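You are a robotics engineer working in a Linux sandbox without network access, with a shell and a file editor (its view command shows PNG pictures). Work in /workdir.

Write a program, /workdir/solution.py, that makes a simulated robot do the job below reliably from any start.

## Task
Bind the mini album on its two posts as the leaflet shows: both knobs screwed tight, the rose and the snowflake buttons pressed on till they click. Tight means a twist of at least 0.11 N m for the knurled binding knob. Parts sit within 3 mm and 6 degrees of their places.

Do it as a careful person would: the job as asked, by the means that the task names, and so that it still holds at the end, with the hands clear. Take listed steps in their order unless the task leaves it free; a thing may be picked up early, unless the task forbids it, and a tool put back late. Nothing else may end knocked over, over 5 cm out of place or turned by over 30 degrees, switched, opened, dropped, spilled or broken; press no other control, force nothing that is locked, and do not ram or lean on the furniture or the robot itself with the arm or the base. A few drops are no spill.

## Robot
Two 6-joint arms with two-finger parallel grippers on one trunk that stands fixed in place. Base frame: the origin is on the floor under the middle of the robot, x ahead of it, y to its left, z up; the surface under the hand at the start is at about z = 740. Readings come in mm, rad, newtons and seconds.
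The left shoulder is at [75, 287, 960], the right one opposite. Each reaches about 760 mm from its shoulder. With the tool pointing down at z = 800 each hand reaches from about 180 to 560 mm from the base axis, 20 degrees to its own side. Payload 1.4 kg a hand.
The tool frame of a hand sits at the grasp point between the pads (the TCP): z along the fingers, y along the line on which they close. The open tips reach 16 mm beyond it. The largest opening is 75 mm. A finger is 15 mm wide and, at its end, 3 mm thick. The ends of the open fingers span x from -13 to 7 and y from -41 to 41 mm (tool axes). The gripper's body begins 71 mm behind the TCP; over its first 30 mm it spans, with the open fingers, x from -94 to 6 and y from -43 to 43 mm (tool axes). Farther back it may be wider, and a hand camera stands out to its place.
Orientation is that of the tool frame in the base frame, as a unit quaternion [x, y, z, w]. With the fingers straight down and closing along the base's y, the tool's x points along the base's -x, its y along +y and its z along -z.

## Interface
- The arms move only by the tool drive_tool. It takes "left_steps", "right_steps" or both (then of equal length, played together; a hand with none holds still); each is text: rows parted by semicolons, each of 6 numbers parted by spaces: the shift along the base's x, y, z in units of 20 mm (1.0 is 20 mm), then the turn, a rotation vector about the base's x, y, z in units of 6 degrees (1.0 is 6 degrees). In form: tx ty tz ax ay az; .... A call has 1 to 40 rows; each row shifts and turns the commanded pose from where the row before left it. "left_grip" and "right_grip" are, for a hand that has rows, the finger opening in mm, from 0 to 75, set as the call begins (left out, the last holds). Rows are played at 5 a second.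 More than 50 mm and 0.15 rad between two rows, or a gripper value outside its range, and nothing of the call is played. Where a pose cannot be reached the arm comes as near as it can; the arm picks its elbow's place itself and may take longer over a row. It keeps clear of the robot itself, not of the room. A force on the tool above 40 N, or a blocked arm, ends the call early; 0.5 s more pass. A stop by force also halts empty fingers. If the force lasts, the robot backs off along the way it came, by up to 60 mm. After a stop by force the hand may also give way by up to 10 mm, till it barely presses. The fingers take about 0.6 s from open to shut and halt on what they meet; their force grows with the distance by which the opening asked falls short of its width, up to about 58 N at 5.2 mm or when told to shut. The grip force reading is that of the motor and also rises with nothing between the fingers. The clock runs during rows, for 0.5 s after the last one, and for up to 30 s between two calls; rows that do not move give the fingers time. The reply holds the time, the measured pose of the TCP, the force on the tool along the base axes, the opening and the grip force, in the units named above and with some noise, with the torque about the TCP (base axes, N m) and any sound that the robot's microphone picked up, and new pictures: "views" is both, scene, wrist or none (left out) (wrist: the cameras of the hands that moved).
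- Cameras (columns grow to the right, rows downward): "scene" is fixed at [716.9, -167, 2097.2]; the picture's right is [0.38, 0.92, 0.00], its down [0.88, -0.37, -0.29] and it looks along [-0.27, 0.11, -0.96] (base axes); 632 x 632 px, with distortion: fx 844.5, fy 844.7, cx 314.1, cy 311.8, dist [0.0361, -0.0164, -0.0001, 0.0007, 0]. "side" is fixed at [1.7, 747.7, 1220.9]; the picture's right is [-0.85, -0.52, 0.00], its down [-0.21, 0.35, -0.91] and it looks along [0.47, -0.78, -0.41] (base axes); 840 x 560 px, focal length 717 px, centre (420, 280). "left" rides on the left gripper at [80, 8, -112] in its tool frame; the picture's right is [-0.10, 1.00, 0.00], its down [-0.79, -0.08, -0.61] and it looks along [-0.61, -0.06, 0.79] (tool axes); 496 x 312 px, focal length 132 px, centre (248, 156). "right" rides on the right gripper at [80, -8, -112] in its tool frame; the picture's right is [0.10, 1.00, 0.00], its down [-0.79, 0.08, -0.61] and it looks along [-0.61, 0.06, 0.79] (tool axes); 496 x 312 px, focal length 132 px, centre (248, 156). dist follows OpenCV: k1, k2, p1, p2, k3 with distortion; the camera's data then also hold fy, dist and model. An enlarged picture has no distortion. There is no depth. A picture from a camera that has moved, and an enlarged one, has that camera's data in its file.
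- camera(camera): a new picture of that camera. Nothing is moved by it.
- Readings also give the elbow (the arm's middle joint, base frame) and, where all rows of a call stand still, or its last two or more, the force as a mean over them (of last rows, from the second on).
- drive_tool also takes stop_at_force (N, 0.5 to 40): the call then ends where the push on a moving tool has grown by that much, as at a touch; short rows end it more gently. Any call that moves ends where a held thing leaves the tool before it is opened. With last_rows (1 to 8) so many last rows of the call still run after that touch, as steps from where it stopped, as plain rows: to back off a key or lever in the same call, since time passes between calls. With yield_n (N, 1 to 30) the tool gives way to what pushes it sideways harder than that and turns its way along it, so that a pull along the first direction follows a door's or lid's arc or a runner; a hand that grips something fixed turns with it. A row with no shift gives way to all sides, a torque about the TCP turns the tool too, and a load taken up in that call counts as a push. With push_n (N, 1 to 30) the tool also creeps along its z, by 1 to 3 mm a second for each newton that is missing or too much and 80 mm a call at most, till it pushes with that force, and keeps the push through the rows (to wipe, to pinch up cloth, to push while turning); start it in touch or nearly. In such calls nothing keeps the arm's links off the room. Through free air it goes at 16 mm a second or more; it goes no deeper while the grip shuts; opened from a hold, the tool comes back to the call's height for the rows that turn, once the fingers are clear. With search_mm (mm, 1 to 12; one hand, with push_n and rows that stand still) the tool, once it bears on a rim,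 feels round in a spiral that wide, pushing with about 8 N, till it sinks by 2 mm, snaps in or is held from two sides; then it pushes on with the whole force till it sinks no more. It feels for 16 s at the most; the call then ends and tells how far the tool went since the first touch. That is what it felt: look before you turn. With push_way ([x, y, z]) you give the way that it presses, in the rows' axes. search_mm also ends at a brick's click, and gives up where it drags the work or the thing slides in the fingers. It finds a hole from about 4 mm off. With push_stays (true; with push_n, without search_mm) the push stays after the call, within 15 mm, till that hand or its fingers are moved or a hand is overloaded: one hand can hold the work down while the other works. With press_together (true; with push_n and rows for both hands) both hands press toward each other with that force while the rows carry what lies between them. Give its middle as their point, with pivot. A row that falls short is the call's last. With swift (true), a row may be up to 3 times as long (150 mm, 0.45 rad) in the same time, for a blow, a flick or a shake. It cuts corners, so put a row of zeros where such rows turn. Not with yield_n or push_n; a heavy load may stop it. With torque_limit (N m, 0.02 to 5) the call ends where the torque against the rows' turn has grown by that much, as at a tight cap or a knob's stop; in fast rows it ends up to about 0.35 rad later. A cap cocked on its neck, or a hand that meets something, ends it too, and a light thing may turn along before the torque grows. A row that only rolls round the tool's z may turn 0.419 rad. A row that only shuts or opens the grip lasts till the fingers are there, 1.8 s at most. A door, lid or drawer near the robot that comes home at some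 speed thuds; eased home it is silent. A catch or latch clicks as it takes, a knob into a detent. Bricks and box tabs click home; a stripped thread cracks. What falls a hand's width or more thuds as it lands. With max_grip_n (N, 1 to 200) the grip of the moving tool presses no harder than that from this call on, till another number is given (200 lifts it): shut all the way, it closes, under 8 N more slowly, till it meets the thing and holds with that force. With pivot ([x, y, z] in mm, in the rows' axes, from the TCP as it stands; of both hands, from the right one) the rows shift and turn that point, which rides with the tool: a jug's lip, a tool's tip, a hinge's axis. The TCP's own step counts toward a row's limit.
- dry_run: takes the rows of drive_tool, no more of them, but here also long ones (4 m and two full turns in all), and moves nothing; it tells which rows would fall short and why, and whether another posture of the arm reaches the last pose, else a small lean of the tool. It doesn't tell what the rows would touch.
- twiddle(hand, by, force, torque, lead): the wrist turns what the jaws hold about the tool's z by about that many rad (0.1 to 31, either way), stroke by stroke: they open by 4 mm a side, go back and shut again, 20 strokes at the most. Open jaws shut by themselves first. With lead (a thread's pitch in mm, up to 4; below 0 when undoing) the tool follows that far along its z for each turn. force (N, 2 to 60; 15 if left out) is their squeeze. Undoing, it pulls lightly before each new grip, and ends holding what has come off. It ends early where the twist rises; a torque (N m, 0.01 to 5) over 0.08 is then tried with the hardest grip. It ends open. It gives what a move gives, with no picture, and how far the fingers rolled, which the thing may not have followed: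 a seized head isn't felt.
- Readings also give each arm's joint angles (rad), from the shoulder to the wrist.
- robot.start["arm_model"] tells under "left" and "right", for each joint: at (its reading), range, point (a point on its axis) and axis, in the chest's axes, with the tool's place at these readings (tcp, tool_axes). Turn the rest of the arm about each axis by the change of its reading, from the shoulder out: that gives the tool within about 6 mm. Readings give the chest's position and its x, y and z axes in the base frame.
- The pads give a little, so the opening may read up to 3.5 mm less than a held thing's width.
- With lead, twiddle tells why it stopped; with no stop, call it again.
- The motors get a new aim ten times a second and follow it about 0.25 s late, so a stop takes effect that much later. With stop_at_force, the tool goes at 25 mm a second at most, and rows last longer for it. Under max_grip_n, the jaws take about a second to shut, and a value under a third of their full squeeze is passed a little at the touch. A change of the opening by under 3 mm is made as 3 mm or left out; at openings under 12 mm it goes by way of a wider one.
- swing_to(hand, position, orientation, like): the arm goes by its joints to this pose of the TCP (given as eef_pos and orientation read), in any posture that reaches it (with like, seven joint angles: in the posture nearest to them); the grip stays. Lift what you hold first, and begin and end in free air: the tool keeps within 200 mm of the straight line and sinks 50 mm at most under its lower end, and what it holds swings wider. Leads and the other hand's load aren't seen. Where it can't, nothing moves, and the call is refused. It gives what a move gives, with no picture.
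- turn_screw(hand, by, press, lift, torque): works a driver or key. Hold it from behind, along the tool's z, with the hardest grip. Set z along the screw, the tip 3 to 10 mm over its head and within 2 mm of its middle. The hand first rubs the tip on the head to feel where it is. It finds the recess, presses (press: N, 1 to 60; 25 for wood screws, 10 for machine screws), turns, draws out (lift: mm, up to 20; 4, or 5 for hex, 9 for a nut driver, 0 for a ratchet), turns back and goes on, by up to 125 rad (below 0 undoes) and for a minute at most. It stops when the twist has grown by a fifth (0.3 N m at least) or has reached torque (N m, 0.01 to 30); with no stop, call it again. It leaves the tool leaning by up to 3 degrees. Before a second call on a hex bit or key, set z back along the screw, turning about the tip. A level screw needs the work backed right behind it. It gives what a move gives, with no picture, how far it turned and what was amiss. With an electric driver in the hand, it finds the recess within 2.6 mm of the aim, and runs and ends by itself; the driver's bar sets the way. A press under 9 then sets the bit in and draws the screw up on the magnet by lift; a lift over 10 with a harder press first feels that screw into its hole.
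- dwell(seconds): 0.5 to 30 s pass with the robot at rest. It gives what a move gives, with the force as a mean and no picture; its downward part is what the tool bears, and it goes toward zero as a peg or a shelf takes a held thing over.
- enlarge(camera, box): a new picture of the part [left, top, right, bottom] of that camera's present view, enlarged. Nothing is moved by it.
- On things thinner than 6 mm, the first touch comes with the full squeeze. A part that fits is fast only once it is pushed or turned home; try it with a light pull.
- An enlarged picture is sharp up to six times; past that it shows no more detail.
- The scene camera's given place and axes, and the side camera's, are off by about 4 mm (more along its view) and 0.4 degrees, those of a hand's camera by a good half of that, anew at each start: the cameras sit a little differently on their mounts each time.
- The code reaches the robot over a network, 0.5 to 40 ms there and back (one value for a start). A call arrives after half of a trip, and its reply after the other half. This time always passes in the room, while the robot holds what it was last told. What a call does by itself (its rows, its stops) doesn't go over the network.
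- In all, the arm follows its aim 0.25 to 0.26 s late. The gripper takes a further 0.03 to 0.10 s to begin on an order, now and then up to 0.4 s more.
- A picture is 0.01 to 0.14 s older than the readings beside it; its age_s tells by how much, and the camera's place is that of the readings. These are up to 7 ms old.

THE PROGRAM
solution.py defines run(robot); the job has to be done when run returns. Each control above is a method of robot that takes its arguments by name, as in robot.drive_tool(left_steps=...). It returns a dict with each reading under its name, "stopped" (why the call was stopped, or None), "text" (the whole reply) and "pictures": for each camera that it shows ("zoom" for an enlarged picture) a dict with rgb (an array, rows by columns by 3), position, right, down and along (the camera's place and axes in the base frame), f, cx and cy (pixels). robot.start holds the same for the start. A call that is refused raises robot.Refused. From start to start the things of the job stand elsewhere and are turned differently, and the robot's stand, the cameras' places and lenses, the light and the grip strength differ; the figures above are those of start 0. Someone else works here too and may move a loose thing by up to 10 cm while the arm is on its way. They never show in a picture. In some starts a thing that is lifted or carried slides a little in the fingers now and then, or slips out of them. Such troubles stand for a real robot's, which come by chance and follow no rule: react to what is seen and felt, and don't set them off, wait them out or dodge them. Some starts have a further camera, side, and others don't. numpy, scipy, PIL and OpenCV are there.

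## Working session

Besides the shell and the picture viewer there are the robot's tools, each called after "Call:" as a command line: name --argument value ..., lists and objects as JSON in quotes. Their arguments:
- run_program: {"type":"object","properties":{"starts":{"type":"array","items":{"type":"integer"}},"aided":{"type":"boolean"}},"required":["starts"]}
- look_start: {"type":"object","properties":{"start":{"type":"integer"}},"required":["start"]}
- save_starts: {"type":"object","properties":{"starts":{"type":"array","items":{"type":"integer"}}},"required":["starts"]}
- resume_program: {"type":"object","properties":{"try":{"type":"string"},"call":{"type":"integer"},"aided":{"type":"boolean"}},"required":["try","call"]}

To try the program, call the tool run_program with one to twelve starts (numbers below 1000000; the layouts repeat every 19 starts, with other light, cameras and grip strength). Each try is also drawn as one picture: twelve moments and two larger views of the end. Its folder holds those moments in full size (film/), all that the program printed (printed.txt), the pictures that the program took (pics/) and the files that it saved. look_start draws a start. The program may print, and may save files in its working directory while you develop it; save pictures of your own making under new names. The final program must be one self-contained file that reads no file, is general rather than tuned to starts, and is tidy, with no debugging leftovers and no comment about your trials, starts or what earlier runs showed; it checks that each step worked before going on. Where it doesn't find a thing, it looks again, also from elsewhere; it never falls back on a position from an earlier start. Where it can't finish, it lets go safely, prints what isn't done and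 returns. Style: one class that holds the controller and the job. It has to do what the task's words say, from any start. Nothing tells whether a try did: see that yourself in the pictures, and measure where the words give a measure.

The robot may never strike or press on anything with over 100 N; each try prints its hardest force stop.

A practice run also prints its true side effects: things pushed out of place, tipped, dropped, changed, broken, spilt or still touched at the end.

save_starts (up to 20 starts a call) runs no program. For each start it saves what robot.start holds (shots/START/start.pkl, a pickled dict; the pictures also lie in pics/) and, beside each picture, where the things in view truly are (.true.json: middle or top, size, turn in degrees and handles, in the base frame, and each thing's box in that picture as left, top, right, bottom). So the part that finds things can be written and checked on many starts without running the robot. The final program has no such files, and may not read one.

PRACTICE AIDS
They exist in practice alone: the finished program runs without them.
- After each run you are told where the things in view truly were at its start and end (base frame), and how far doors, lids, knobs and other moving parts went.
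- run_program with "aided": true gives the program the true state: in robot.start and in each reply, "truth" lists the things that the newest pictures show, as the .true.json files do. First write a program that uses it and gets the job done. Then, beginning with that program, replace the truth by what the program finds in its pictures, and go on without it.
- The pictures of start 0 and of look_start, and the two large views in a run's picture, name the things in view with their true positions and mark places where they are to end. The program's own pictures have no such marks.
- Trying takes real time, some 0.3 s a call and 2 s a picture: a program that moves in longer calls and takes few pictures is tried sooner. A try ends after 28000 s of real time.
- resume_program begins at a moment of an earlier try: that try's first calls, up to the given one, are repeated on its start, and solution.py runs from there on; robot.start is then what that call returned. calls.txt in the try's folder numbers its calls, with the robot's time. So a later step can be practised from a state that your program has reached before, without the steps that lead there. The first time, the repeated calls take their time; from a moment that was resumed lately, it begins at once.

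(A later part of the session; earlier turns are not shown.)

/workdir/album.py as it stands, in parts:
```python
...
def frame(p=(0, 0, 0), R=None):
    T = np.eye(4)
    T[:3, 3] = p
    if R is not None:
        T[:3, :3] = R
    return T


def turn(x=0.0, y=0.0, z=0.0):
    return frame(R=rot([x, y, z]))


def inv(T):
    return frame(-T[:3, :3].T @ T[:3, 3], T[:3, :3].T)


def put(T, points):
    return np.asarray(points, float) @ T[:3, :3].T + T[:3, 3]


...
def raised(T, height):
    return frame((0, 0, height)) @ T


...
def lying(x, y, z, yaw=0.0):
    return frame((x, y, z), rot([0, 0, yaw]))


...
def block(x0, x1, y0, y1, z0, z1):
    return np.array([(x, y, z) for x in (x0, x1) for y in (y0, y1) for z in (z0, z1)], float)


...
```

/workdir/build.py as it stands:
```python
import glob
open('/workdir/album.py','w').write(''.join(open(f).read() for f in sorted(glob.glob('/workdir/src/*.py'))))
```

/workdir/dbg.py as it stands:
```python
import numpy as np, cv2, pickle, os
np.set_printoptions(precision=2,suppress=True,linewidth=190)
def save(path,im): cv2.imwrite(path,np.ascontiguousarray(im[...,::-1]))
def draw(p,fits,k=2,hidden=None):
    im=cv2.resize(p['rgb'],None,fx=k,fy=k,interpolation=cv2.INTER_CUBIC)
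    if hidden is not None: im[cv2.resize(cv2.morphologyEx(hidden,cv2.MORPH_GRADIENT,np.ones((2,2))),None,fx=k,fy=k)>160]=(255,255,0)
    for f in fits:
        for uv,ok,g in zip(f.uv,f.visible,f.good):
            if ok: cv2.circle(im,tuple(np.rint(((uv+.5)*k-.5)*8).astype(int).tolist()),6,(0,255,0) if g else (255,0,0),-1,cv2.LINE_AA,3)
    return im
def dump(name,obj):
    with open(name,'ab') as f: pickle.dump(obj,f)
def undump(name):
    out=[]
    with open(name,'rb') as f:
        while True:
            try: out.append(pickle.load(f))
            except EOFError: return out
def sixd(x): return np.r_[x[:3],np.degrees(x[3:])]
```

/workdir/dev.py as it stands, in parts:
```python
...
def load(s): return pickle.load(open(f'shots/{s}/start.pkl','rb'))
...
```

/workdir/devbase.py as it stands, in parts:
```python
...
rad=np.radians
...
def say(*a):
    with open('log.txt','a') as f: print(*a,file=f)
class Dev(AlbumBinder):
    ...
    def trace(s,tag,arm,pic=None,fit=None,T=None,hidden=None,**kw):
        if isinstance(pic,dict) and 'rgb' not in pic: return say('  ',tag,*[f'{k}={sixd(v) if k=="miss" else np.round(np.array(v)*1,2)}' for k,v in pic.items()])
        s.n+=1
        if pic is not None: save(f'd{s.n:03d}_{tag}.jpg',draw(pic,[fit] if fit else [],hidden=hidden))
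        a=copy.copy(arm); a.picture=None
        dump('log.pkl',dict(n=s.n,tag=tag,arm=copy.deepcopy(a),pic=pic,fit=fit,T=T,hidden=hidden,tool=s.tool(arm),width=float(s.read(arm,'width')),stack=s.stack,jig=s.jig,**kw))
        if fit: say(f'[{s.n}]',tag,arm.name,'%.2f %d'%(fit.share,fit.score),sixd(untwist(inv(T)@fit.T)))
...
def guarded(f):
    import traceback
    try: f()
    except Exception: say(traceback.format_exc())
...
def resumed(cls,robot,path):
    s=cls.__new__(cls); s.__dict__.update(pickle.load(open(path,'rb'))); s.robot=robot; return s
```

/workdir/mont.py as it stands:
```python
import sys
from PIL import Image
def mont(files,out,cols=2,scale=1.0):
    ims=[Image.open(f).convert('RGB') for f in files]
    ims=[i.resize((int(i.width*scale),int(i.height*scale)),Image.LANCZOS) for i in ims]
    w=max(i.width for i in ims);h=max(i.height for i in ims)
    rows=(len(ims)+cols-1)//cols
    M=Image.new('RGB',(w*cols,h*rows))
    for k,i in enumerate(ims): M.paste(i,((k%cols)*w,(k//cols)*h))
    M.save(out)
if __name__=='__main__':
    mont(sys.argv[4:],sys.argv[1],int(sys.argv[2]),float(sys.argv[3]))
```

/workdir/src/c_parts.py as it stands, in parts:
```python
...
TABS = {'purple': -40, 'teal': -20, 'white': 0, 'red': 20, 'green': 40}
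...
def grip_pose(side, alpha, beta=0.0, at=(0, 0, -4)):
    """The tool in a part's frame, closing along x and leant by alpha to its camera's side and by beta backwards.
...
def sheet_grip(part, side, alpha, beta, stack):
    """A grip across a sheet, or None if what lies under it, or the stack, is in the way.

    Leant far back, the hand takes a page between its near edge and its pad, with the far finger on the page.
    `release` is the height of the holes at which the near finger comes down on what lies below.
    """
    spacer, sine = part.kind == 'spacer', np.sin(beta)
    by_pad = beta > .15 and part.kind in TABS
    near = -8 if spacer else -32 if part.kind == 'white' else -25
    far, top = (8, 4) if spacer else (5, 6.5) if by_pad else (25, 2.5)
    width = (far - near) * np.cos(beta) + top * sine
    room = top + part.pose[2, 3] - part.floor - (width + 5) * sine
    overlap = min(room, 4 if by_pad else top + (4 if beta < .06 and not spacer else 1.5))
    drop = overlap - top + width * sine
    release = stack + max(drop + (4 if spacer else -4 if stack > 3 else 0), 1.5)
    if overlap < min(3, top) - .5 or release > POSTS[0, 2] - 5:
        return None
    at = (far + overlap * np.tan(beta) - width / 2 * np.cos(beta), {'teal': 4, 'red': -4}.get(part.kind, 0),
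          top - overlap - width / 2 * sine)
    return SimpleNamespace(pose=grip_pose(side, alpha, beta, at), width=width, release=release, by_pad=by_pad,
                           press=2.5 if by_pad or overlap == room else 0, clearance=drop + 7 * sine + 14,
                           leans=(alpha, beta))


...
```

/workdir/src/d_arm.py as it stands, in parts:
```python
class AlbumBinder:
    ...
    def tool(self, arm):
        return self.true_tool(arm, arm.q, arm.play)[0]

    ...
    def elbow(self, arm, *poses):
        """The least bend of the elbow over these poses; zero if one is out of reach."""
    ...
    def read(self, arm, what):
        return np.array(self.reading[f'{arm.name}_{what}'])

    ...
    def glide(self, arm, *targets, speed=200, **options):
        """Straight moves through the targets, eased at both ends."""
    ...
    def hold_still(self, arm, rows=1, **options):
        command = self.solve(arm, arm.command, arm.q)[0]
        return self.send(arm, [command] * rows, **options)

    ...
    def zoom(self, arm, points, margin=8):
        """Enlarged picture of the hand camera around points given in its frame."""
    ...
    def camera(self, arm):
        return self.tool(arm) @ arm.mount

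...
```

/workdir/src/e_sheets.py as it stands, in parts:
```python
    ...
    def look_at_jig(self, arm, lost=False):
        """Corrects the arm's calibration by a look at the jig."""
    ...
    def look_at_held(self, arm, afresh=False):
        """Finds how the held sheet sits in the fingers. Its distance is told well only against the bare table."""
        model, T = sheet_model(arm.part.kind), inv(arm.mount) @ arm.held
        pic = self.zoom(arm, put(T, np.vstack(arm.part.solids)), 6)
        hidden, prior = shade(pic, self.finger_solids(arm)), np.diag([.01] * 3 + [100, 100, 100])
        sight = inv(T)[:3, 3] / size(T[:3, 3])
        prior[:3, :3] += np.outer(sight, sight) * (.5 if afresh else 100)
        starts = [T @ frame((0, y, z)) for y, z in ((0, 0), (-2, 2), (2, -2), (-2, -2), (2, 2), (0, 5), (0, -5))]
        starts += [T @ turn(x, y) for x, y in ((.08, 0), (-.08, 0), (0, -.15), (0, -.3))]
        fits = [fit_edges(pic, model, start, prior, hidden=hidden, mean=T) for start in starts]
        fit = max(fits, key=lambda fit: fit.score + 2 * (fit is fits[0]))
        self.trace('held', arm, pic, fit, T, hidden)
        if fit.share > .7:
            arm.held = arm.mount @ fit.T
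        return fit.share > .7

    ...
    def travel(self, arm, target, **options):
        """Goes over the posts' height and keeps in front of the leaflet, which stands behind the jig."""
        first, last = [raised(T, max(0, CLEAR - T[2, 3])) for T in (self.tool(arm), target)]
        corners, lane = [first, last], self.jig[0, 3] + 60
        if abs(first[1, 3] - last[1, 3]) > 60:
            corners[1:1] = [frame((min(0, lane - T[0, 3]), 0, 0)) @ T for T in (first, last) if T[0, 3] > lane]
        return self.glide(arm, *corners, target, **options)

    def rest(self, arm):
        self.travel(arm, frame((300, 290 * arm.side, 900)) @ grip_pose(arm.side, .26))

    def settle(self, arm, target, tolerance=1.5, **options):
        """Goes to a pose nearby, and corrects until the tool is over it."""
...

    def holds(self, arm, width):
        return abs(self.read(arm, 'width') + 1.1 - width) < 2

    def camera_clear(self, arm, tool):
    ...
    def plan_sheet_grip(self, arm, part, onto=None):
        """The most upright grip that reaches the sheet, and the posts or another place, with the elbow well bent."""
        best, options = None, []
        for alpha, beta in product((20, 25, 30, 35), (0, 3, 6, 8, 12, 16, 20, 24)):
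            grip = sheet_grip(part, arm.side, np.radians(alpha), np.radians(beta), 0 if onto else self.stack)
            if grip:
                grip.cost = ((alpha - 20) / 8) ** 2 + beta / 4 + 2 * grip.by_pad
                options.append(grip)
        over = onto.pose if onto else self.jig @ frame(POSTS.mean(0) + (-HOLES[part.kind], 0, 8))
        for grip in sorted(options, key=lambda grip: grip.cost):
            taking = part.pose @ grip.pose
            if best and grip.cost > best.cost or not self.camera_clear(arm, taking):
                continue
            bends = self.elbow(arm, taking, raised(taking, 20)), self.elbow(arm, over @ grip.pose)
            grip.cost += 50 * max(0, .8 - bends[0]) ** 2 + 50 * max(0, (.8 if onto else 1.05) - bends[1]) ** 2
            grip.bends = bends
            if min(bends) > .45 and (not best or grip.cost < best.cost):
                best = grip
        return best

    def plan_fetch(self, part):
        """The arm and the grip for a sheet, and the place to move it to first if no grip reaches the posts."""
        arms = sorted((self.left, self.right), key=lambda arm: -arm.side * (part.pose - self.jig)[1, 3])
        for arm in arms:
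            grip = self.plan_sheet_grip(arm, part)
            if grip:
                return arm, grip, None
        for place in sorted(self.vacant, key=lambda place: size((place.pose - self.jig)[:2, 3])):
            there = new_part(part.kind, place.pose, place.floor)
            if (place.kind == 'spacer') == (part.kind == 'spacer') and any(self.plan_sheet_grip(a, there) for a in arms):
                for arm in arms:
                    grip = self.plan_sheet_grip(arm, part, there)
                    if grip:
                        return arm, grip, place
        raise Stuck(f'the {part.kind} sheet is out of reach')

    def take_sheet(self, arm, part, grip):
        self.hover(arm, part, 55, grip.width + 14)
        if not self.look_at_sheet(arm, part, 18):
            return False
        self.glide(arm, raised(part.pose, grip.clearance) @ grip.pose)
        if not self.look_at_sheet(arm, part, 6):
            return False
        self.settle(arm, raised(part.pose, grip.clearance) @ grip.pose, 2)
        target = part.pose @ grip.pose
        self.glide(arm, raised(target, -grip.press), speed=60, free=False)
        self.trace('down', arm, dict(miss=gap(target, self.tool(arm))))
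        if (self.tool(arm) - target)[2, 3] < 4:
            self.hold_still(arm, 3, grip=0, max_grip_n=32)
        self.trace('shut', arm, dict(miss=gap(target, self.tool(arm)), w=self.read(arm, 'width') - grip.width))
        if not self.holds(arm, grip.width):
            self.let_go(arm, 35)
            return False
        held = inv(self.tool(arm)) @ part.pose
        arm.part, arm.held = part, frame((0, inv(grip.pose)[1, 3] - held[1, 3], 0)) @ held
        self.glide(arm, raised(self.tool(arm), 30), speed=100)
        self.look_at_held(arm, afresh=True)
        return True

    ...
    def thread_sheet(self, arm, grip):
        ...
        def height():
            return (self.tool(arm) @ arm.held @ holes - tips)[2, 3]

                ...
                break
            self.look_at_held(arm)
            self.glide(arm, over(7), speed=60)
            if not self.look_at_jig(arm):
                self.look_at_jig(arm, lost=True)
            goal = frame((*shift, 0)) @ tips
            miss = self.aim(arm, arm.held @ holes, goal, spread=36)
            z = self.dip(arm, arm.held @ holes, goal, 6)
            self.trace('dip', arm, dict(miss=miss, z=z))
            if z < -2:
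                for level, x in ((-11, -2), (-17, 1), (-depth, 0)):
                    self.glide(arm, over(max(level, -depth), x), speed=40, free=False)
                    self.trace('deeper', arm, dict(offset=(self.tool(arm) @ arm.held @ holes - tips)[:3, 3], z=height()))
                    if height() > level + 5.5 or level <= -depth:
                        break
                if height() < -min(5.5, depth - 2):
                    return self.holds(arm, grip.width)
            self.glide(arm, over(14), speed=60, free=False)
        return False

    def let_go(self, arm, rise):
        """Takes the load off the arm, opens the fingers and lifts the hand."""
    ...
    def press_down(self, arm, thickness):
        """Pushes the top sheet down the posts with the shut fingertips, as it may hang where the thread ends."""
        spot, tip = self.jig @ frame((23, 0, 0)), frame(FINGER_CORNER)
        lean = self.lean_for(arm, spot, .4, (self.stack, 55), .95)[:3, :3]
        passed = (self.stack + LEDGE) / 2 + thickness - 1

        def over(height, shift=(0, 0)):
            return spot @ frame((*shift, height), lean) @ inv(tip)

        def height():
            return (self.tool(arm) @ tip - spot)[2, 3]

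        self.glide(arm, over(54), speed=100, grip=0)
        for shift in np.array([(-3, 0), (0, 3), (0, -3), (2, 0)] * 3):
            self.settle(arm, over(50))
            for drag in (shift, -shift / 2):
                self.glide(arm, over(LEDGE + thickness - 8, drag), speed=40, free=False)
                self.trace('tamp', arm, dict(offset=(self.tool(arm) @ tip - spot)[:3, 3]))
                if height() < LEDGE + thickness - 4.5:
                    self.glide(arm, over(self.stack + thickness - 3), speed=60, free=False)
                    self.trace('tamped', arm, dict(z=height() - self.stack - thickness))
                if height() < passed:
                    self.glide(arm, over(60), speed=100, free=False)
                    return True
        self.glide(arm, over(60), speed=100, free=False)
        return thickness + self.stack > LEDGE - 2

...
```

```bash
cd /workdir && awk '/===== spacer/{n++} n==3' runs/016_start7/log.txt | sed '/===== red/,$d' | awk '/ aim /{n++; next} / dip /{print n"a",$0; n=0; next} {print}' | cut -c1-130 | head -75
```

```text
===== spacer t=428
   plan leans=[25. 12.] cost=3.67 bends=[1.41 0.98] relay=0
[66] spacer right 0.99 112 [ 0.34 -0.54 -0.91 -0.29 -0.01  0.3 ]
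[67] spacer right 0.99 105 [-1.19 -0.52 -0.3  -0.15 -0.04  0.04]
   down miss=[ 1.72  0.31  1.38  0.21 -0.52  0.15]
   shut miss=[ 0.35  0.73 -0.48  0.3  -0.42  0.2 ] w=-1.38
[68] held right 0.96 67 [ 0.06  0.69 -0.17  0.03 -1.59  0.39]
[69] held right 0.99 69 [ 0.05 -0.02 -0.   -0.01 -0.84 -0.13]
[70] jig right 0.92 62 [-0.19  0.12 -0.25 -0.18  0.27  0.22]
6a    dip miss=[ 0.44 -0.35 -0.    0.26 -0.4  -0.04] z=-1.22
[71] held right 0.99 77 [-0.02 -0.01 -0.03  0.03  0.56 -0.1 ]
[72] jig right 0.90 62 [ 0.33  0.12  0.29 -0.21  0.22  0.12]
3a    dip miss=[-0.04  0.1  -0.   -0.03 -0.71  0.13] z=-0.44
[73] held right 0.98 80 [-0.01  0.01  0.01  0.08 -0.14 -0.05]
[74] jig right 0.92 64 [ 0.13 -0.15 -0.08 -0.16  0.09  0.05]
6a    dip miss=[-0.12  0.68 -0.   -0.27 -1.   -0.05] z=-0.45
[75] held right 0.99 64 [-0.01  0.02 -0.01  0.05  0.55  0.02]
[76] jig right 0.92 62 [-0.07  0.2   0.4  -0.14  0.17  0.06]
0a    dip miss=[-0.06 -0.17 -0.    0.29 -0.64  0.07] z=-1.71
[77] held right 0.99 75 [ 0.04  0.   -0.01  0.01 -0.83 -0.05]
[78] jig right 0.93 61 [-0.16  0.38 -0.35 -0.17  0.02  0.13]
4a    dip miss=[ 0.36  0.04 -0.    0.53 -0.63 -0.02] z=-0.48
[79] held right 0.97 70 [ 0.    0.02  0.02 -0.01 -0.03  0.02]
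[80] jig right 0.91 63 [ 0.17 -0.56 -0.23 -0.17  0.16 -0.03]
2a    dip miss=[ 0.16  0.06 -0.    0.63 -0.31  0.03] z=-0.82
[81] held right 0.99 80 [ 0.01 -0.01 -0.02  0.02 -0.11 -0.01]
[82] jig right 0.91 65 [-0.38  0.53 -0.47 -0.25  0.27  0.14]
7a    dip miss=[-0.68 -0.19 -0.   -0.05 -0.77 -0.06] z=-0.93
[83] held right 0.99 76 [ 0.01  0.   -0.    0.02 -0.12 -0.02]
[84] jig right 0.91 62 [ 0.11  0.02 -0.11 -0.16  0.15  0.07]
2a    dip miss=[-0.08 -0.44 -0.   -0.42 -0.97 -0.13] z=-0.54
[85] held right 0.92 67 [-0.01 -0.   -0.02  0.   -0.29  0.02]
[86] jig right 0.93 62 [-0.27  0.35 -0.33 -0.02  0.09  0.09]
9a    dip miss=[-0.85 -0.77 -0.    0.33 -0.24  0.15] z=-0.79
[87] held right 1.00 77 [ 0.01  0.   -0.01  0.01 -0.09 -0.02]
[88] jig right 0.90 63 [ 0.44 -0.28  0.43 -0.09  0.04  0.02]
8a    dip miss=[ 0.16  0.88 -0.   -0.14 -0.82 -0.1 ] z=-1.15
[89] held right 0.99 76 [ 0.03  0.02  0.01 -0.01 -0.22  0.01]
[90] jig right 0.90 63 [-0.36 -0.45 -0.7  -0.12  0.22  0.06]
5a    dip miss=[-0.14 -0.29 -0.   -0.43 -0.86  0.06] z=1.19
[91] held right 0.98 72 [ 0.01  0.   -0.01  0.02 -0.35  0.01]
[92] jig right 0.91 63 [ 0.38  0.58  0.09 -0.09  0.23  0.06]
6a    dip miss=[ 0.09  0.28 -0.   -0.58 -0.53  0.02] z=2.08
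[93] held right 0.98 67 [-0.    0.01  0.04 -0.05 -0.85 -0.05]
[94] jig right 0.92 64 [ 0.41 -0.16 -0.14 -0.12  0.29  0.06]
9a    dip miss=[ 0.86 -0.94 -0.   -1.2  -0.7  -0.13] z=0.26
[95] held right 1.00 72 [ 0.03 -0.02 -0.03  0.06  0.25  0.06]
[96] jig right 0.92 64 [ 0.26  0.19  0.63 -0.    0.01  0.06]
6a    dip miss=[ 0.04 -0.71 -0.   -1.06 -0.24 -0.1 ] z=-1.13
[97] held right 0.98 72 [ 0.    0.   -0.    0.   -0.2  -0.01]
[98] jig right 0.90 60 [-0.47  0.25 -1.12 -0.3   0.48  0.12]
5a    dip miss=[-0.28  0.16 -0.   -1.01 -0.45 -0.03] z=-1.62
[99] held right 0.99 71 [ 0.03  0.01  0.    0.   -0.49 -0.01]
[100] jig right 0.91 65 [ 0.37  0.24  0.55 -0.06  0.09  0.04]
5a    dip miss=[ 0.29 -0.04 -0.   -1.09 -0.57  0.  ] z=-0.06
[101] held right 0.99 71 [-0.04 -0.01 -0.03 -0.13  0.29  0.03]
[102] jig right 0.90 62 [-0.11 -0.27 -0.04  0.    0.13  0.06]
9a    dip miss=[ 1.53  0.42 -0.   -1.01 -0.9  -0.11] z=-0.48
[103] held right 0.98 71 [ 0.08 -0.05 -0.09  0.08 -1.67  0.01]
[104] jig right 0.92 66 [ 0.33 -0.05  0.45  0.13 -0.17 -0.09]
9a    dip miss=[-0.09 -0.3  -0.   -1.35 -0.34 -0.28] z=-2.08
   deeper offset=[ -1.37  -0.92 -18.6 ] z=-18.6
   deeper offset=[ -0.05  -1.14 -13.82] z=-13.82
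   deeper offset=[ -0.45  -1.08 -18.29] z=-18.29
   tamp offset=[-4.95 -3.41 27.26]
   tamped z=4.71
[105] jig right 0.92 68 [-0.54 -0.39  0.33 -0.13 -0.16 -0.08]
[106] seated right 0.95 77 [-0.76  0.17 -0.33  0.45  0.31 -0.21]
```

```bash
cd /workdir && grep -v " aim " runs/016_start1/log.txt | sed -n '/===== purple/,/dip/p;/===== teal/,/dip/p' | cut -c1-130 | head -40; grep -v " aim " runs/016_start1/log.txt | sed -n '/===== white/,/lost/p' | tail -12 | cut -c1-130
```

```text
===== purple t=57
   plan leans=[25. 24.] cost=10.32 bends=[1.99 0.85] relay=0
[13] purple left 0.91 118 [ 1.25  1.76  0.85  0.45 -0.03 -0.04]
[14] purple left 0.95 112 [ 2.75 -0.37 -1.43  0.09  0.09 -0.14]
   down miss=[17.23 -2.27 16.78 -0.84 -4.26 -0.07]
   shut miss=[17.23 -2.27 16.78 -0.84 -4.26 -0.07] w=13.85
lost purple
   plan leans=[25. 24.] cost=10.38 bends=[1.97 0.85] relay=0
[15] purple left 0.89 110 [15.65 -2.11  0.28 -0.    0.05  0.  ]
[16] purple left 0.95 112 [ 1.49  0.15  0.02  0.07 -0.06 -0.03]
   down miss=[12.44 -2.3  16.1  -0.72 -3.4  -0.18]
   shut miss=[12.44 -2.3  16.1  -0.72 -3.4  -0.18] w=13.85
lost purple
   plan leans=[25. 24.] cost=10.38 bends=[1.88 0.85] relay=0
[17] purple left 0.90 116 [10.81 -2.36  0.2   0.11 -0.06  0.2 ]
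[18] purple left 0.93 111 [ 1.75 -0.42  0.02 -0.12  0.08 -0.18]
   down miss=[ 1.16  0.29  2.58 -0.01 -0.49 -0.1 ]
   shut miss=[ 3.09 -0.14  2.27 -0.27 -1.   -0.25] w=-1.35
[19] held left 0.84 72 [ 0.46 -0.01 -1.32  0.12 -0.49  0.13]
[20] held left 0.89 76 [-0.14 -0.15  0.14 -0.34  0.38 -0.16]
[21] jig left 0.76 90 [ 0.48 -0.08 -0.03 -0.09 -0.22  0.02]
   dip miss=[ 0.21 -0.2  -0.   -0.11 -0.69 -0.05] z=0.83
===== teal t=255
   plan leans=[30. 24.] cost=9.6 bends=[1.07 1.02] relay=0
[37] teal left 0.93 131 [ 1.25  2.81 -0.58  0.05  0.09 -0.01]
[38] teal left 0.93 120 [-1.23 -2.74 -0.75  0.01 -0.05 -0.19]
   down miss=[ 8.93 -4.86 17.51 -0.79 -2.62 -0.12]
   shut miss=[ 8.93 -4.86 17.51 -0.79 -2.62 -0.12] w=12.85
lost teal
   plan leans=[30. 24.] cost=9.6 bends=[1.07 1.02] relay=0
[39] teal left 0.89 124 [ 7.52 -0.04  0.33  0.01  0.06  0.18]
[40] teal left 0.95 124 [-0.62 -2.5  -0.18 -0.01 -0.01 -0.16]
   down miss=[ 4.45  0.27  3.44 -0.36 -0.83  0.2 ]
   shut miss=[ 4.66  0.42  1.12 -0.4  -0.92  0.05] w=-1.35
[41] held left 0.87 83 [ 0.69  0.56 -1.71 -0.23 -0.01 -0.04]
[42] held left 0.86 85 [-0.1   0.01 -0.11  0.04  0.34 -0.  ]
[43] jig left 0.80 64 [-0.18 -0.07  1.47 -0.   -0.4   0.02]
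   dip miss=[ 0.09  0.21 -0.   -0.2  -0.1   0.08] z=-2.22
[67] jig left 0.91 60 [-0.35 -0.27  0.4  -0.25  0.08 -0.11]
   dip miss=[-0.65  0.34 -0.   -0.48 -0.42  0.09] z=0.08
[68] held left 0.78 94 [ 0.   -0.02 -0.02 -0.06  0.04  0.01]
[69] jig left 0.91 59 [ 0.19  0.04 -0.17 -0.12  0.02 -0.03]
   dip miss=[ 0.16  0.02 -0.   -0.14 -0.85  0.16] z=-0.44
[70] held left 0.81 94 [-0.01 -0.01 -0.02 -0.01  0.04  0.01]
[71] jig left 0.92 60 [-0.29 -0.04 -0.05 -0.15  0.06 -0.09]
   dip miss=[ 0.71 -0.05 -0.   -0.84 -0.39  0.08] z=-4.23
   deeper offset=[ -0.5   -0.16 -11.88] z=-11.88
   deeper offset=[  1.42  -0.61 -17.5 ] z=-17.5
   deeper offset=[ -1.89   0.04 -18.89] z=-18.89
lost white
```

```bash
cd /workdir
python - <<'EOF'
from devbase import *
ims=[]
for st in (0,1,3,6):
    L=undump(f'runs/009_start{st}/log.pkl')
    print([ (e.get('tag')) for e in L][-14:], L[-1].keys())
    for e in L:
        if any(w in str(e.get('tag')) for w in ('knob','rose','button')): ims.append(e['pic']['rgb'])
print(len(ims))
ims=ims[:16]
while len(ims)%4: ims.append(ims[0]*0)
save('tmp/a.png',np.vstack([np.hstack(ims[i:i+4]) for i in range(0,len(ims),4)]))
EOF
python -c "
import json,glob
for f in glob.glob('/workdir/shots/0/pics/*scene*.true.json'):
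    d=json.load(open(f)); print(d.keys())
    for t in d['things']:
        if any(w in t['name'] for w in ('knob','rose','button','cover')): print(t)
"
```

```text
['green', 'jig', 'jig', 'jig', 'jig', 'jig', 'finger', 'finger', 'spacer', 'spacer', 'spacer', 'spacer', 'spacer', 'spacer'] dict_keys(['tag', 'arm', 'pic', 'fits', 'hidden', 'tool', 'width', 'P', 'known'])
['green', 'jig', 'jig', 'jig', 'jig', 'jig', 'finger', 'finger', 'spacer', 'spacer', 'spacer', 'spacer', 'spacer', 'spacer'] dict_keys(['tag', 'arm', 'pic', 'fits', 'hidden', 'tool', 'width', 'P', 'known'])
['side', 'jig', 'jig', 'jig', 'jig', 'jig', 'finger', 'finger', 'spacer', 'spacer', 'spacer', 'spacer', 'spacer', 'spacer'] dict_keys(['tag', 'arm', 'pic', 'fits', 'hidden', 'tool', 'width', 'P', 'known'])
['side', 'jig', 'jig', 'jig', 'jig', 'jig', 'finger', 'finger', 'spacer', 'spacer', 'spacer', 'spacer', 'spacer', 'spacer'] dict_keys(['tag', 'arm', 'pic', 'fits', 'hidden', 'tool', 'width', 'P', 'known'])
0
dict_keys(['time_s', 'things'])
{'name': 'album front cover', 'centre': [417.0, 122.0, 756.0], 'size': [110.0, 50.0, 7.0], 'yaw': -88.0, 'tilt': 0, 'foot_top_z': [752.0, 759.0], 'box': [372, 300, 444, 353]}
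{'name': 'knurled binding knob', 'centre': [327.0, -149.0, 747.0], 'size': [18.0, 18.0, 14.0], 'yaw': -83.0, 'tilt': 0, 'foot_top_z': [740.0, 753.0]}
{'name': 'knurled binding knob', 'centre': [343.0, -311.0, 747.0], 'size': [18.0, 18.0, 14.0], 'yaw': -51.0, 'tilt': 0, 'foot_top_z': [740.0, 753.0], 'box': [140, 379, 152, 391]}
{'name': 'paper rose', 'centre': [405.0, -123.0, 747.0], 'size': [25.0, 25.0, 13.0], 'yaw': -93.0, 'tilt': 0, 'foot_top_z': [740.0, 753.0], 'box': [259, 368, 275, 384]}
{'name': 'snowflake button', 'centre': [616.0, -42.0, 744.0], 'size': [16.0, 16.0, 8.0], 'yaw': -57.0, 'tilt': 0, 'foot_top_z': [740.0, 748.0], 'box': [359, 473, 369, 483]}
{'name': 'snowflake button', 'centre': [399.0, -69.0, 744.0], 'size': [16.0, 16.0, 8.0], 'yaw': -17.0, 'tilt': 0, 'foot_top_z': [740.0, 748.0], 'box': [292, 355, 302, 366]}Traceback (most recent call last):
  File "<stdin>", line 11, in <module>
    return _nx.concatenate(arrs, 0, dtype=dtype, casting=casting)
           ~~~~~~~~~~~~~~~^^^^^^^^^^^^^^^^^^^^^^^^^^^^^^^^^^^^^^^
ValueError: need at least one array to concatenate
```

View /workdir/tmp/a.png

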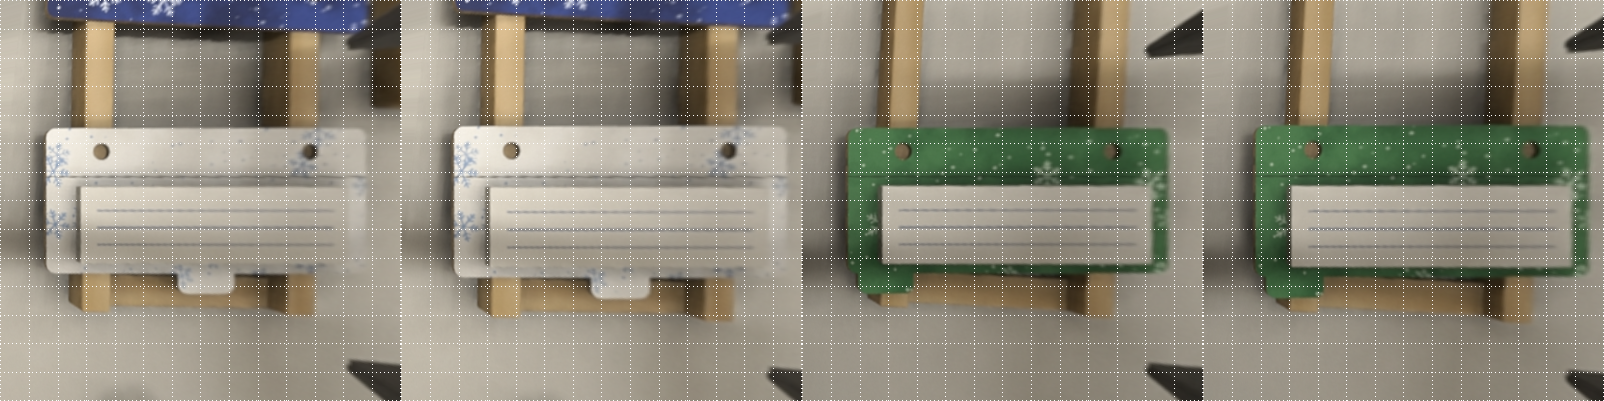

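```bash
cd /workdir && python - <<'EOF'
s=open('src/e_sheets.py').read()
def rep(a,b,c=1):
    global s
    assert s.count(a)>=1,a
    s=s.replace(a,b)
rep('''        return abs(self.read(arm, 'width') + 1.1 - width) < 2
''','''        return abs(self.read(arm, 'width') + 1.1 - width) < tolerance
''')
rep("def holds(self, arm, width):","def holds(self, arm, width, tolerance=8):")
rep("50 * max(0, (.8 if onto else 1.05) - bends[1]) ** 2","50 * max(0, (.8 if onto else 1.15) - bends[1]) ** 2")
rep('''        for arm in arms:
            grip = self.plan_sheet_grip(arm, part)
            if grip:
                return arm, grip, None
''','''        plans = []
        for arm in arms:
            grip = self.plan_sheet_grip(arm, part)
            plans += [(arm, grip, None)] * bool(grip)
            if grip and grip.cost < 7:
                break
        if plans:
            return min(plans, key=lambda plan: plan[1].cost)
''')
rep('''        self.glide(arm, raised(part.pose, grip.clearance) @ grip.pose)
''','''        self.glide(arm, part.pose @ grip.approach @ grip.pose)
''')
rep("self.settle(arm, raised(part.pose, grip.clearance) @ grip.pose, 2)","self.settle(arm, part.pose @ grip.approach @ grip.pose, 2)")
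rep("if not self.holds(arm, grip.width):\n            self.let_go","if not self.holds(arm, grip.width, 2):\n            self.let_go")
rep('''            self.trace('dip', arm, dict(miss=miss, z=z))
            if z < -2:
''','''            self.trace('dip', arm, dict(miss=miss, at=(self.tool(arm) @ arm.held @ holes - goal)[:2, 3], z=z))
            if z < -2 and self.holds(arm, grip.width):
''')
rep('''                if height() < -min(5.5, depth - 2):
                    return self.holds(arm, grip.width)
''','''                if height() < (-4 if depth < 12 else -5.5):
                    return True
''')
rep("(self.stack, 55), .95)","(self.stack, 55), 1.1)")
rep('''        prior[:3, :3] += np.outer(sight, sight) * (.5 if afresh else 100)
''','''        prior[:3, :3] += np.outer(sight, sight) * (.5 if afresh else 100)
        if arm.part.kind == 'spacer':
            prior[4, 4] = 1e6
''')
rep('''        starts += [T @ turn(x, y) for x, y in ((.08, 0), (-.08, 0), (0, -.15), (0, -.3))]
''','''        starts += [T @ turn(x, y) for x, y in ((.08, 0), (-.08, 0), (0, -.15), (0, -.3)) if prior[4, 4] < 1e3 or not y]
''')
open('src/e_sheets.py','w').write(s)
s=open('src/c_parts.py').read()
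rep("top + (4 if beta < .06 and not spacer else 1.5))","top + (4 if beta < .06 and part.kind in TABS else 1.5))")
rep('''                           press=2.5 if by_pad or overlap == room else 0, clearance=drop + 7 * sine + 14,
                           leans=(alpha, beta))''','''                           press=2.5 if by_pad or overlap == room else 0, leans=(alpha, beta),
                           approach=frame(np.array([-np.tan(beta), 0, 1]) * (drop + 7 * sine + 14)))''')
open('src/c_parts.py','w').write(s)
EOF
python build.py; tail -2 runs/016_start0/calls.txt
cat > solution.py <<'EOF'
import sys; sys.path.insert(0,'/workdir')
from devbase import *
def rgrip(arm,P,alpha,psi=0):
    d=arm.points[0]-P[:3,3]
    return lying(*P[:3,3],np.arctan2(d[1],d[0])-arm.side*np.pi/2+psi)@grip_pose(arm.side,alpha,0,(0,0,0))
class X(Dev):
    def shot(s,a,tag,pts,m=4):
        pic=s.zoom(a,put(inv(s.camera(a)),pts),m); s.trace(tag,a,pic)
    def job(s):
        L,R=s.left,s.right
        seen=set()
        for t in s.small:
            P=lying(*t['centre'][:2],740); kind=t['name'].split()[-1]
            if kind in seen: continue
            seen.add(kind); G=rgrip(R,P,rad(25)); say(kind,s.elbow(R,G))
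            box=put(P,block(-14,14,-14,14,0,14))
            s.travel(R,raised(G,50),grip=45); s.shot(R,kind+'50',box)
            s.settle(R,raised(G,20)); s.shot(R,kind+'20',box)
            s.glide(R,raised(G,-4),speed=50,free=False); s.show(R,'down',G); s.shot(R,kind+'0',box)
            s.hold_still(R,3,grip=0,max_grip_n=12); s.show(R,'shut',G); s.shot(R,kind+'shut',box)
            H=inv(s.tool(R))@P; back=s.tool(R)
            s.glide(R,raised(back,90)); s.shot(R,kind+'held',put(s.tool(R)@H,block(-14,14,-14,14,0,14)))
            show=frame((400,-20,930))@grip_pose(-1,rad(95),0,(0,0,0)); look=frame((400,25,925))@grip_pose(1,rad(55),0,(0,0,0))
            say('elbows',s.elbow(R,show),s.elbow(L,look))
            s.glide(R,frame((400,-20,930))@grip_pose(-1,rad(25),0,(0,0,0)),show); s.glide(L,look,grip=75)
            s.shot(L,kind+'under',put(s.tool(R)@H,block(-14,14,-14,14,0,14)),2)
            s.rest(L); s.glide(R,frame((400,-20,930))@grip_pose(-1,rad(25),0,(0,0,0)))
            s.travel(R,raised(back,15)); s.glide(R,raised(back,-1),speed=50,free=False); s.let_go(R,50)
        s.travel(R,rgrip(R,s.jig@frame((20.5,-36,65)),rad(25)),grip=60); s.shot(R,'cover',put(s.jig,block(-25,30,-55,55,36,45)))
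        s.look_at_jig(R)
        s.travel(R,rgrip(R,s.jig@frame((-8,0,55)),rad(25)),grip=60); s.shot(R,'cover',put(s.jig,block(-25,30,-55,55,36,45)))
        s.shot(R,'stud',put(s.jig,block(-10,10,-10,10,36,45)))
        s.look_at_jig(R)
def run(robot): guarded(resumed(X,robot,'/workdir/runs/016_start0/state.pkl').job)
EOF
python - <<'EOF'
import sys; sys.path.insert(0,'/workdir')
from solution import *
s=resumed(X,None,'/workdir/runs/016_start0/state.pkl'); L,R=s.left,s.right
print(s.elbow(R,frame((400,-20,930))@grip_pose(-1,rad(95),0,(0,0,0))),s.elbow(L,frame((400,25,925))@grip_pose(1,rad(55),0,(0,0,0))))
for t in s.small: print(t['name'],[round(s.elbow(R,rgrip(R,lying(*t['centre'][:2],740),rad(a))),2) for a in (0,10,20,30,40)])
for jig in ((436,-105),(436,45),(486,45),(536,-5),(536,-105)):
  for a in (L,R):
    for y in (36,-36):
      P=lying(jig[0]+20.5,jig[1]+y,790)
      print(jig,a.name,y,' | '.join(' '.join('%.1f'%s.elbow(a,rgrip(a,P,rad(al),rad(p))) for p in (-75,-50,-25,0,25,50,75)) for al in (15,25,35)))
EOF
```

```text
371 609.3 s enlarge
372 613.9 s drive_tool
0 1.7148393668388036
knurled binding knob [np.float64(1.93), np.float64(2.14), np.float64(2.35), np.float64(2.54), np.float64(2.71)]
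knurled binding knob [np.float64(2.04), np.float64(2.25), np.float64(2.44), np.float64(2.63), np.float64(2.8)]
paper rose [np.float64(1.46), np.float64(1.72), np.float64(1.96), np.float64(2.18), np.float64(2.36)]
snowflake button [0, 0, 0, 0, np.float64(1.01)]
snowflake button [np.float64(1.3), np.float64(1.59), np.float64(1.85), np.float64(2.07), np.float64(2.27)]
(436, -105) left 36 0.0 0.0 0.0 0.0 0.0 0.0 0.0 | 0.0 0.6 0.9 1.0 0.9 0.7 0.0 | 0.0 1.0 1.3 1.4 1.3 1.0 0.0
(436, -105) left -36 0.0 0.0 0.0 0.0 0.0 0.0 0.0 | 0.0 0.0 0.0 0.0 0.0 0.0 0.0 | 0.0 0.0 0.7 0.9 0.8 0.0 0.0
(436, -105) right 36 1.2 1.3 1.3 1.4 1.3 1.3 1.2 | 1.3 1.5 1.6 1.6 1.6 1.5 1.3 | 1.3 1.7 1.8 1.9 1.8 1.6 1.3
(436, -105) right -36 1.4 1.5 1.5 1.6 1.5 1.5 1.4 | 1.5 1.7 1.8 1.8 1.8 1.7 1.5 | 1.5 1.8 2.0 2.0 2.0 1.8 1.5
(436, 45) left 36 1.2 1.3 1.3 1.3 1.3 1.3 1.2 | 1.2 1.5 1.6 1.6 1.6 1.5 1.3 | 1.3 1.6 1.8 1.9 1.8 1.6 1.3
(436, 45) left -36 0.8 0.9 1.0 1.0 1.0 0.9 0.8 | 0.9 1.2 1.3 1.4 1.3 1.2 1.0 | 1.0 1.4 1.6 1.7 1.6 1.4 1.0
(436, 45) right 36 0.0 0.0 0.0 0.0 0.0 0.0 0.0 | 0.0 0.6 0.9 1.0 0.9 0.6 0.0 | 0.0 1.0 1.3 1.4 1.3 1.0 0.0
(436, 45) right -36 0.8 0.9 1.0 1.0 1.0 0.9 0.8 | 0.9 1.2 1.3 1.4 1.3 1.2 0.9 | 1.0 1.4 1.6 1.7 1.6 1.4 0.9
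(486, 45) left 36 0.7 0.8 0.9 0.9 0.9 0.8 0.7 | 0.8 1.1 1.3 1.3 1.3 1.1 0.9 | 0.9 1.3 1.6 1.6 1.6 1.4 0.9
(486, 45) left -36 0.0 0.0 0.0 0.0 0.0 0.0 0.0 | 0.0 0.7 1.0 1.0 1.0 0.8 0.0 | 0.0 1.0 1.3 1.4 1.3 1.1 0.0
(486, 45) right 36 0.0 0.0 0.0 0.0 0.0 0.0 0.0 | 0.0 0.0 0.0 0.0 0.0 0.0 0.0 | 0.0 0.0 0.9 1.0 0.9 0.0 0.0
(486, 45) right -36 0.0 0.0 0.0 0.0 0.0 0.0 0.0 | 0.0 0.7 1.0 1.0 1.0 0.7 0.0 | 0.0 1.1 1.3 1.4 1.3 1.0 0.0
(536, -5) left 36 0.0 0.0 0.0 0.0 0.0 0.0 0.0 | 0.0 0.0 0.3 0.6 0.4 0.0 0.0 | 0.0 0.6 1.0 1.1 1.1 0.7 0.0
(536, -5) left -36 0.0 0.0 0.0 0.0 0.0 0.0 0.0 | 0.0 0.0 0.0 0.0 0.0 0.0 0.0 | 0.0 0.0 0.5 0.7 0.5 0.0 0.0
(536, -5) right 36 0.0 0.0 0.0 0.0 0.0 0.0 0.0 | 0.0 0.0 0.0 0.0 0.0 0.0 0.0 | 0.0 0.0 0.8 0.9 0.8 0.0 0.0
(536, -5) right -36 0.0 0.0 0.0 0.0 0.0 0.0 0.0 | 0.0 0.0 0.7 0.8 0.7 0.0 0.0 | 0.0 0.9 1.2 1.3 1.2 0.8 0.0
(536, -105) left 36 0.0 0.0 0.0 0.0 0.0 0.0 0.0 | 0.0 0.0 0.0 0.0 0.0 0.0 0.0 | 0.0 0.0 0.0 0.0 0.0 0.0 0.0
(536, -105) left -36 0.0 0.0 0.0 0.0 0.0 0.0 0.0 | 0.0 0.0 0.0 0.0 0.0 0.0 0.0 | 0.0 0.0 0.0 0.0 0.0 0.0 0.0
(536, -105) right 36 0.0 0.0 0.0 0.0 0.0 0.0 0.0 | 0.0 0.6 0.9 1.0 0.9 0.6 0.0 | 0.0 1.0 1.3 1.4 1.3 1.0 0.0
(536, -105) right -36 0.0 0.6 0.7 0.7 0.7 0.6 0.0 | 0.6 1.0 1.2 1.2 1.2 1.0 0.5 | 0.7 1.2 1.5 1.5 1.5 1.2 0.7
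```

```bash
cd /workdir && python - <<'EOF'
import sys; sys.path.insert(0,'/workdir')
from solution import *
s=resumed(X,None,'/workdir/runs/016_start0/state.pkl'); L,R=s.left,s.right
for z in (930,1000):
  for al in (70,85,100):
    print(z,al,[round(float(s.elbow(R,lying(400,-20,z,rad(p))@grip_pose(-1,rad(al),0,(0,0,0)))),1) for p in (0,-15,-30,-45)],[round(float(s.elbow(L,frame((400,25,z-5))@grip_pose(1,rad(a),0,(0,0,0)))),1) for a in (55,70)])
EOF
```

```text
930 70 [2.0, 2.2, 2.4, 2.4] [1.7, 1.9]
930 85 [2.2, 2.4, 2.5, 2.6] [1.7, 1.9]
930 100 [0.0, 0.0, 0.0, 0.0] [1.7, 1.9]
1000 70 [1.8, 2.0, 2.2, 2.2] [1.5, 1.8]
1000 85 [2.1, 2.3, 2.4, 2.5] [1.5, 1.8]
1000 100 [0.0, 2.4, 2.6, 2.6] [1.5, 1.8]
```

```bash
cd /workdir && sed -i 's/rad(95),0,(0,0,0)); look=frame((400,25,925))@grip_pose(1,rad(55)/rad(85),0,(0,0,0)); look=frame((400,25,915))@grip_pose(1,rad(62)/' solution.py && sed -i "s/            s.rest(L); s.glide/            if kind=='knob': s.trace('wide',L,s.robot.camera(camera='left')['pictures']['left']); s.shot(L,'cam',put(s.camera(R),block(-40,40,-40,40,-50,20))); s.shot(R,'cam',put(s.camera(L),block(-40,40,-40,40,-50,20)))\n            s.rest(L); s.glide/" solution.py && grep -n "show=\|'wide'" solution.py | cut -c1-220
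```

```text
23:            show=frame((400,-20,930))@grip_pose(-1,rad(85),0,(0,0,0)); look=frame((400,25,915))@grip_pose(1,rad(62),0,(0,0,0))
27:            if kind=='knob': s.trace('wide',L,s.robot.camera(camera='left')['pictures']['left']); s.shot(L,'cam',put(s.camera(R),block(-40,40,-40,40,-50,20))); s.shot(R,'cam',put(s.camera(L),block(-40,40,-40,40,-50,20
```

Call:
resume_program --try "016_start0" --call 372

```text
start 0: the program ran to its end; ended at 750 s after 74 calls; force stops 0; side effects: none; picture: runs/017_start0/film.png
truly, at the start (base frame, mm): purple album page middle [407.0, 263.0, 755.0], turned -84.0 degrees; spacer strip middle [403.0, -206.0, 754.0], turned -110.0 degrees; teal album page middle [500.0, 128.0, 755.0], turned -89.0 degrees; spacer strip middle [446.0, -223.0, 754.0], turned -113.0 degrees; white album page middle [328.0, 116.0, 755.0], turned -85.0 degrees; spacer strip middle [489.0, -240.0, 754.0], turned -111.0 degrees; red album page middle [493.0, 270.0, 755.0], turned -87.0 degrees; spacer strip middle [532.0, -256.0, 754.0], turned -109.0 degrees; green album page middle [322.0, 256.0, 755.0], turned -83.0 degrees; spacer strip middle [574.0, -273.0, 754.0], turned -112.0 degrees; album front cover middle [417.0, 122.0, 756.0], turned -88.0 degrees; knurled binding knob middle [327.0, -149.0, 747.0], turned -83.0 degrees; knurled binding knob middle [343.0, -311.0, 747.0], turned -51.0 degrees; paper rose middle [405.0, -123.0, 747.0], turned -93.0 degrees; snowflake button middle [616.0, -42.0, 744.0], turned -57.0 degrees; snowflake button middle [399.0, -69.0, 744.0], turned -17.0 degrees
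truly, at the end (base frame, mm): purple album page middle [486.0, -55.0, 758.0], turned -90.0 degrees; spacer strip middle [506.0, -55.0, 784.0], turned -90.0 degrees; teal album page middle [486.0, -55.0, 764.0], turned -90.0 degrees; spacer strip middle [506.0, -54.0, 778.0], turned -90.0 degrees; white album page middle [485.0, -54.0, 771.0], turned -90.0 degrees; spacer strip middle [506.0, -54.0, 772.0], turned -90.0 degrees; red album page middle [485.0, -54.0, 777.0], turned -90.0 degrees; spacer strip middle [506.0, -55.0, 765.0], turned -90.0 degrees; green album page middle [486.0, -55.0, 783.0], turned -90.0 degrees; spacer strip middle [506.0, -55.0, 759.0], turned -90.0 degrees; album front cover middle [489.0, -55.0, 790.0], turned -90.0 degrees; knurled binding knob middle [326.0, -151.0, 747.0], turned -82.0 degrees; knurled binding knob middle [343.0, -311.0, 747.0], turned -51.0 degrees; paper rose middle [403.0, -123.0, 747.0], turned -94.0 degrees; snowflake button middle [616.0, -42.0, 744.0], turned -57.0 degrees; snowflake button middle [399.0, -69.0, 744.0], turned -17.0 degrees
```

```bash
cd /workdir && cat runs/017_start0/log.txt | cut -c1-150; ls runs/017_start0/*.jpg | wc -l; python mont.py tmp/a.png 4 0.5 $(ls runs/017_start0/d*.jpg | grep -v "cam\|wide\|cover\|jig\|stud\|shut")
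```

```text
knob 2.4433248149837614
down t=623.4 err [-1.3  -1.7  -0.43 -0.23  0.13 -0.  ] F [-3.4 -1.1  9.8] w 44.8 0.1 
shut t=627.2 err [ 0.95 -0.82 -0.49 -0.07 -0.39  0.09] F [-1.9 -2.4  8.4] w 17.0 14.7 
elbows 2.214544663893115 1.8423443833837347
rose 2.0714609579683305
down t=662.7 err [-0.65  0.55 -0.   -0.18 -0.27 -0.03] F [-0.7 -0.5  5. ] w 44.9 0.0 
shut t=665.4 err [ 0.09  1.01 -0.06 -0.08 -0.46 -0.07] F [-0.7 -3.4  5.7] w 24.0 11.9 
elbows 2.214544663893115 1.8423443833837347
button 0
down t=712.3 err [-19.71  -9.13   0.04   0.46  -1.41   0.1 ] F [-1.  -0.1  1.2] w 45.0 0.2 
shut t=716.0 err [-18.84  -7.54  -0.19   0.57  -1.64   0.11] F [-0.8 -1.9  0.8] w 0.0 43.4 
elbows 2.214544663893115 1.8423443833837347
[114] jig right 0.17 8 [10.62 -4.18  5.18  1.07 -1.28  0.36]
[117] jig right 0.82 55 [ 0.92  0.09 -0.3  -0.25  0.05 -0.15]
26
```

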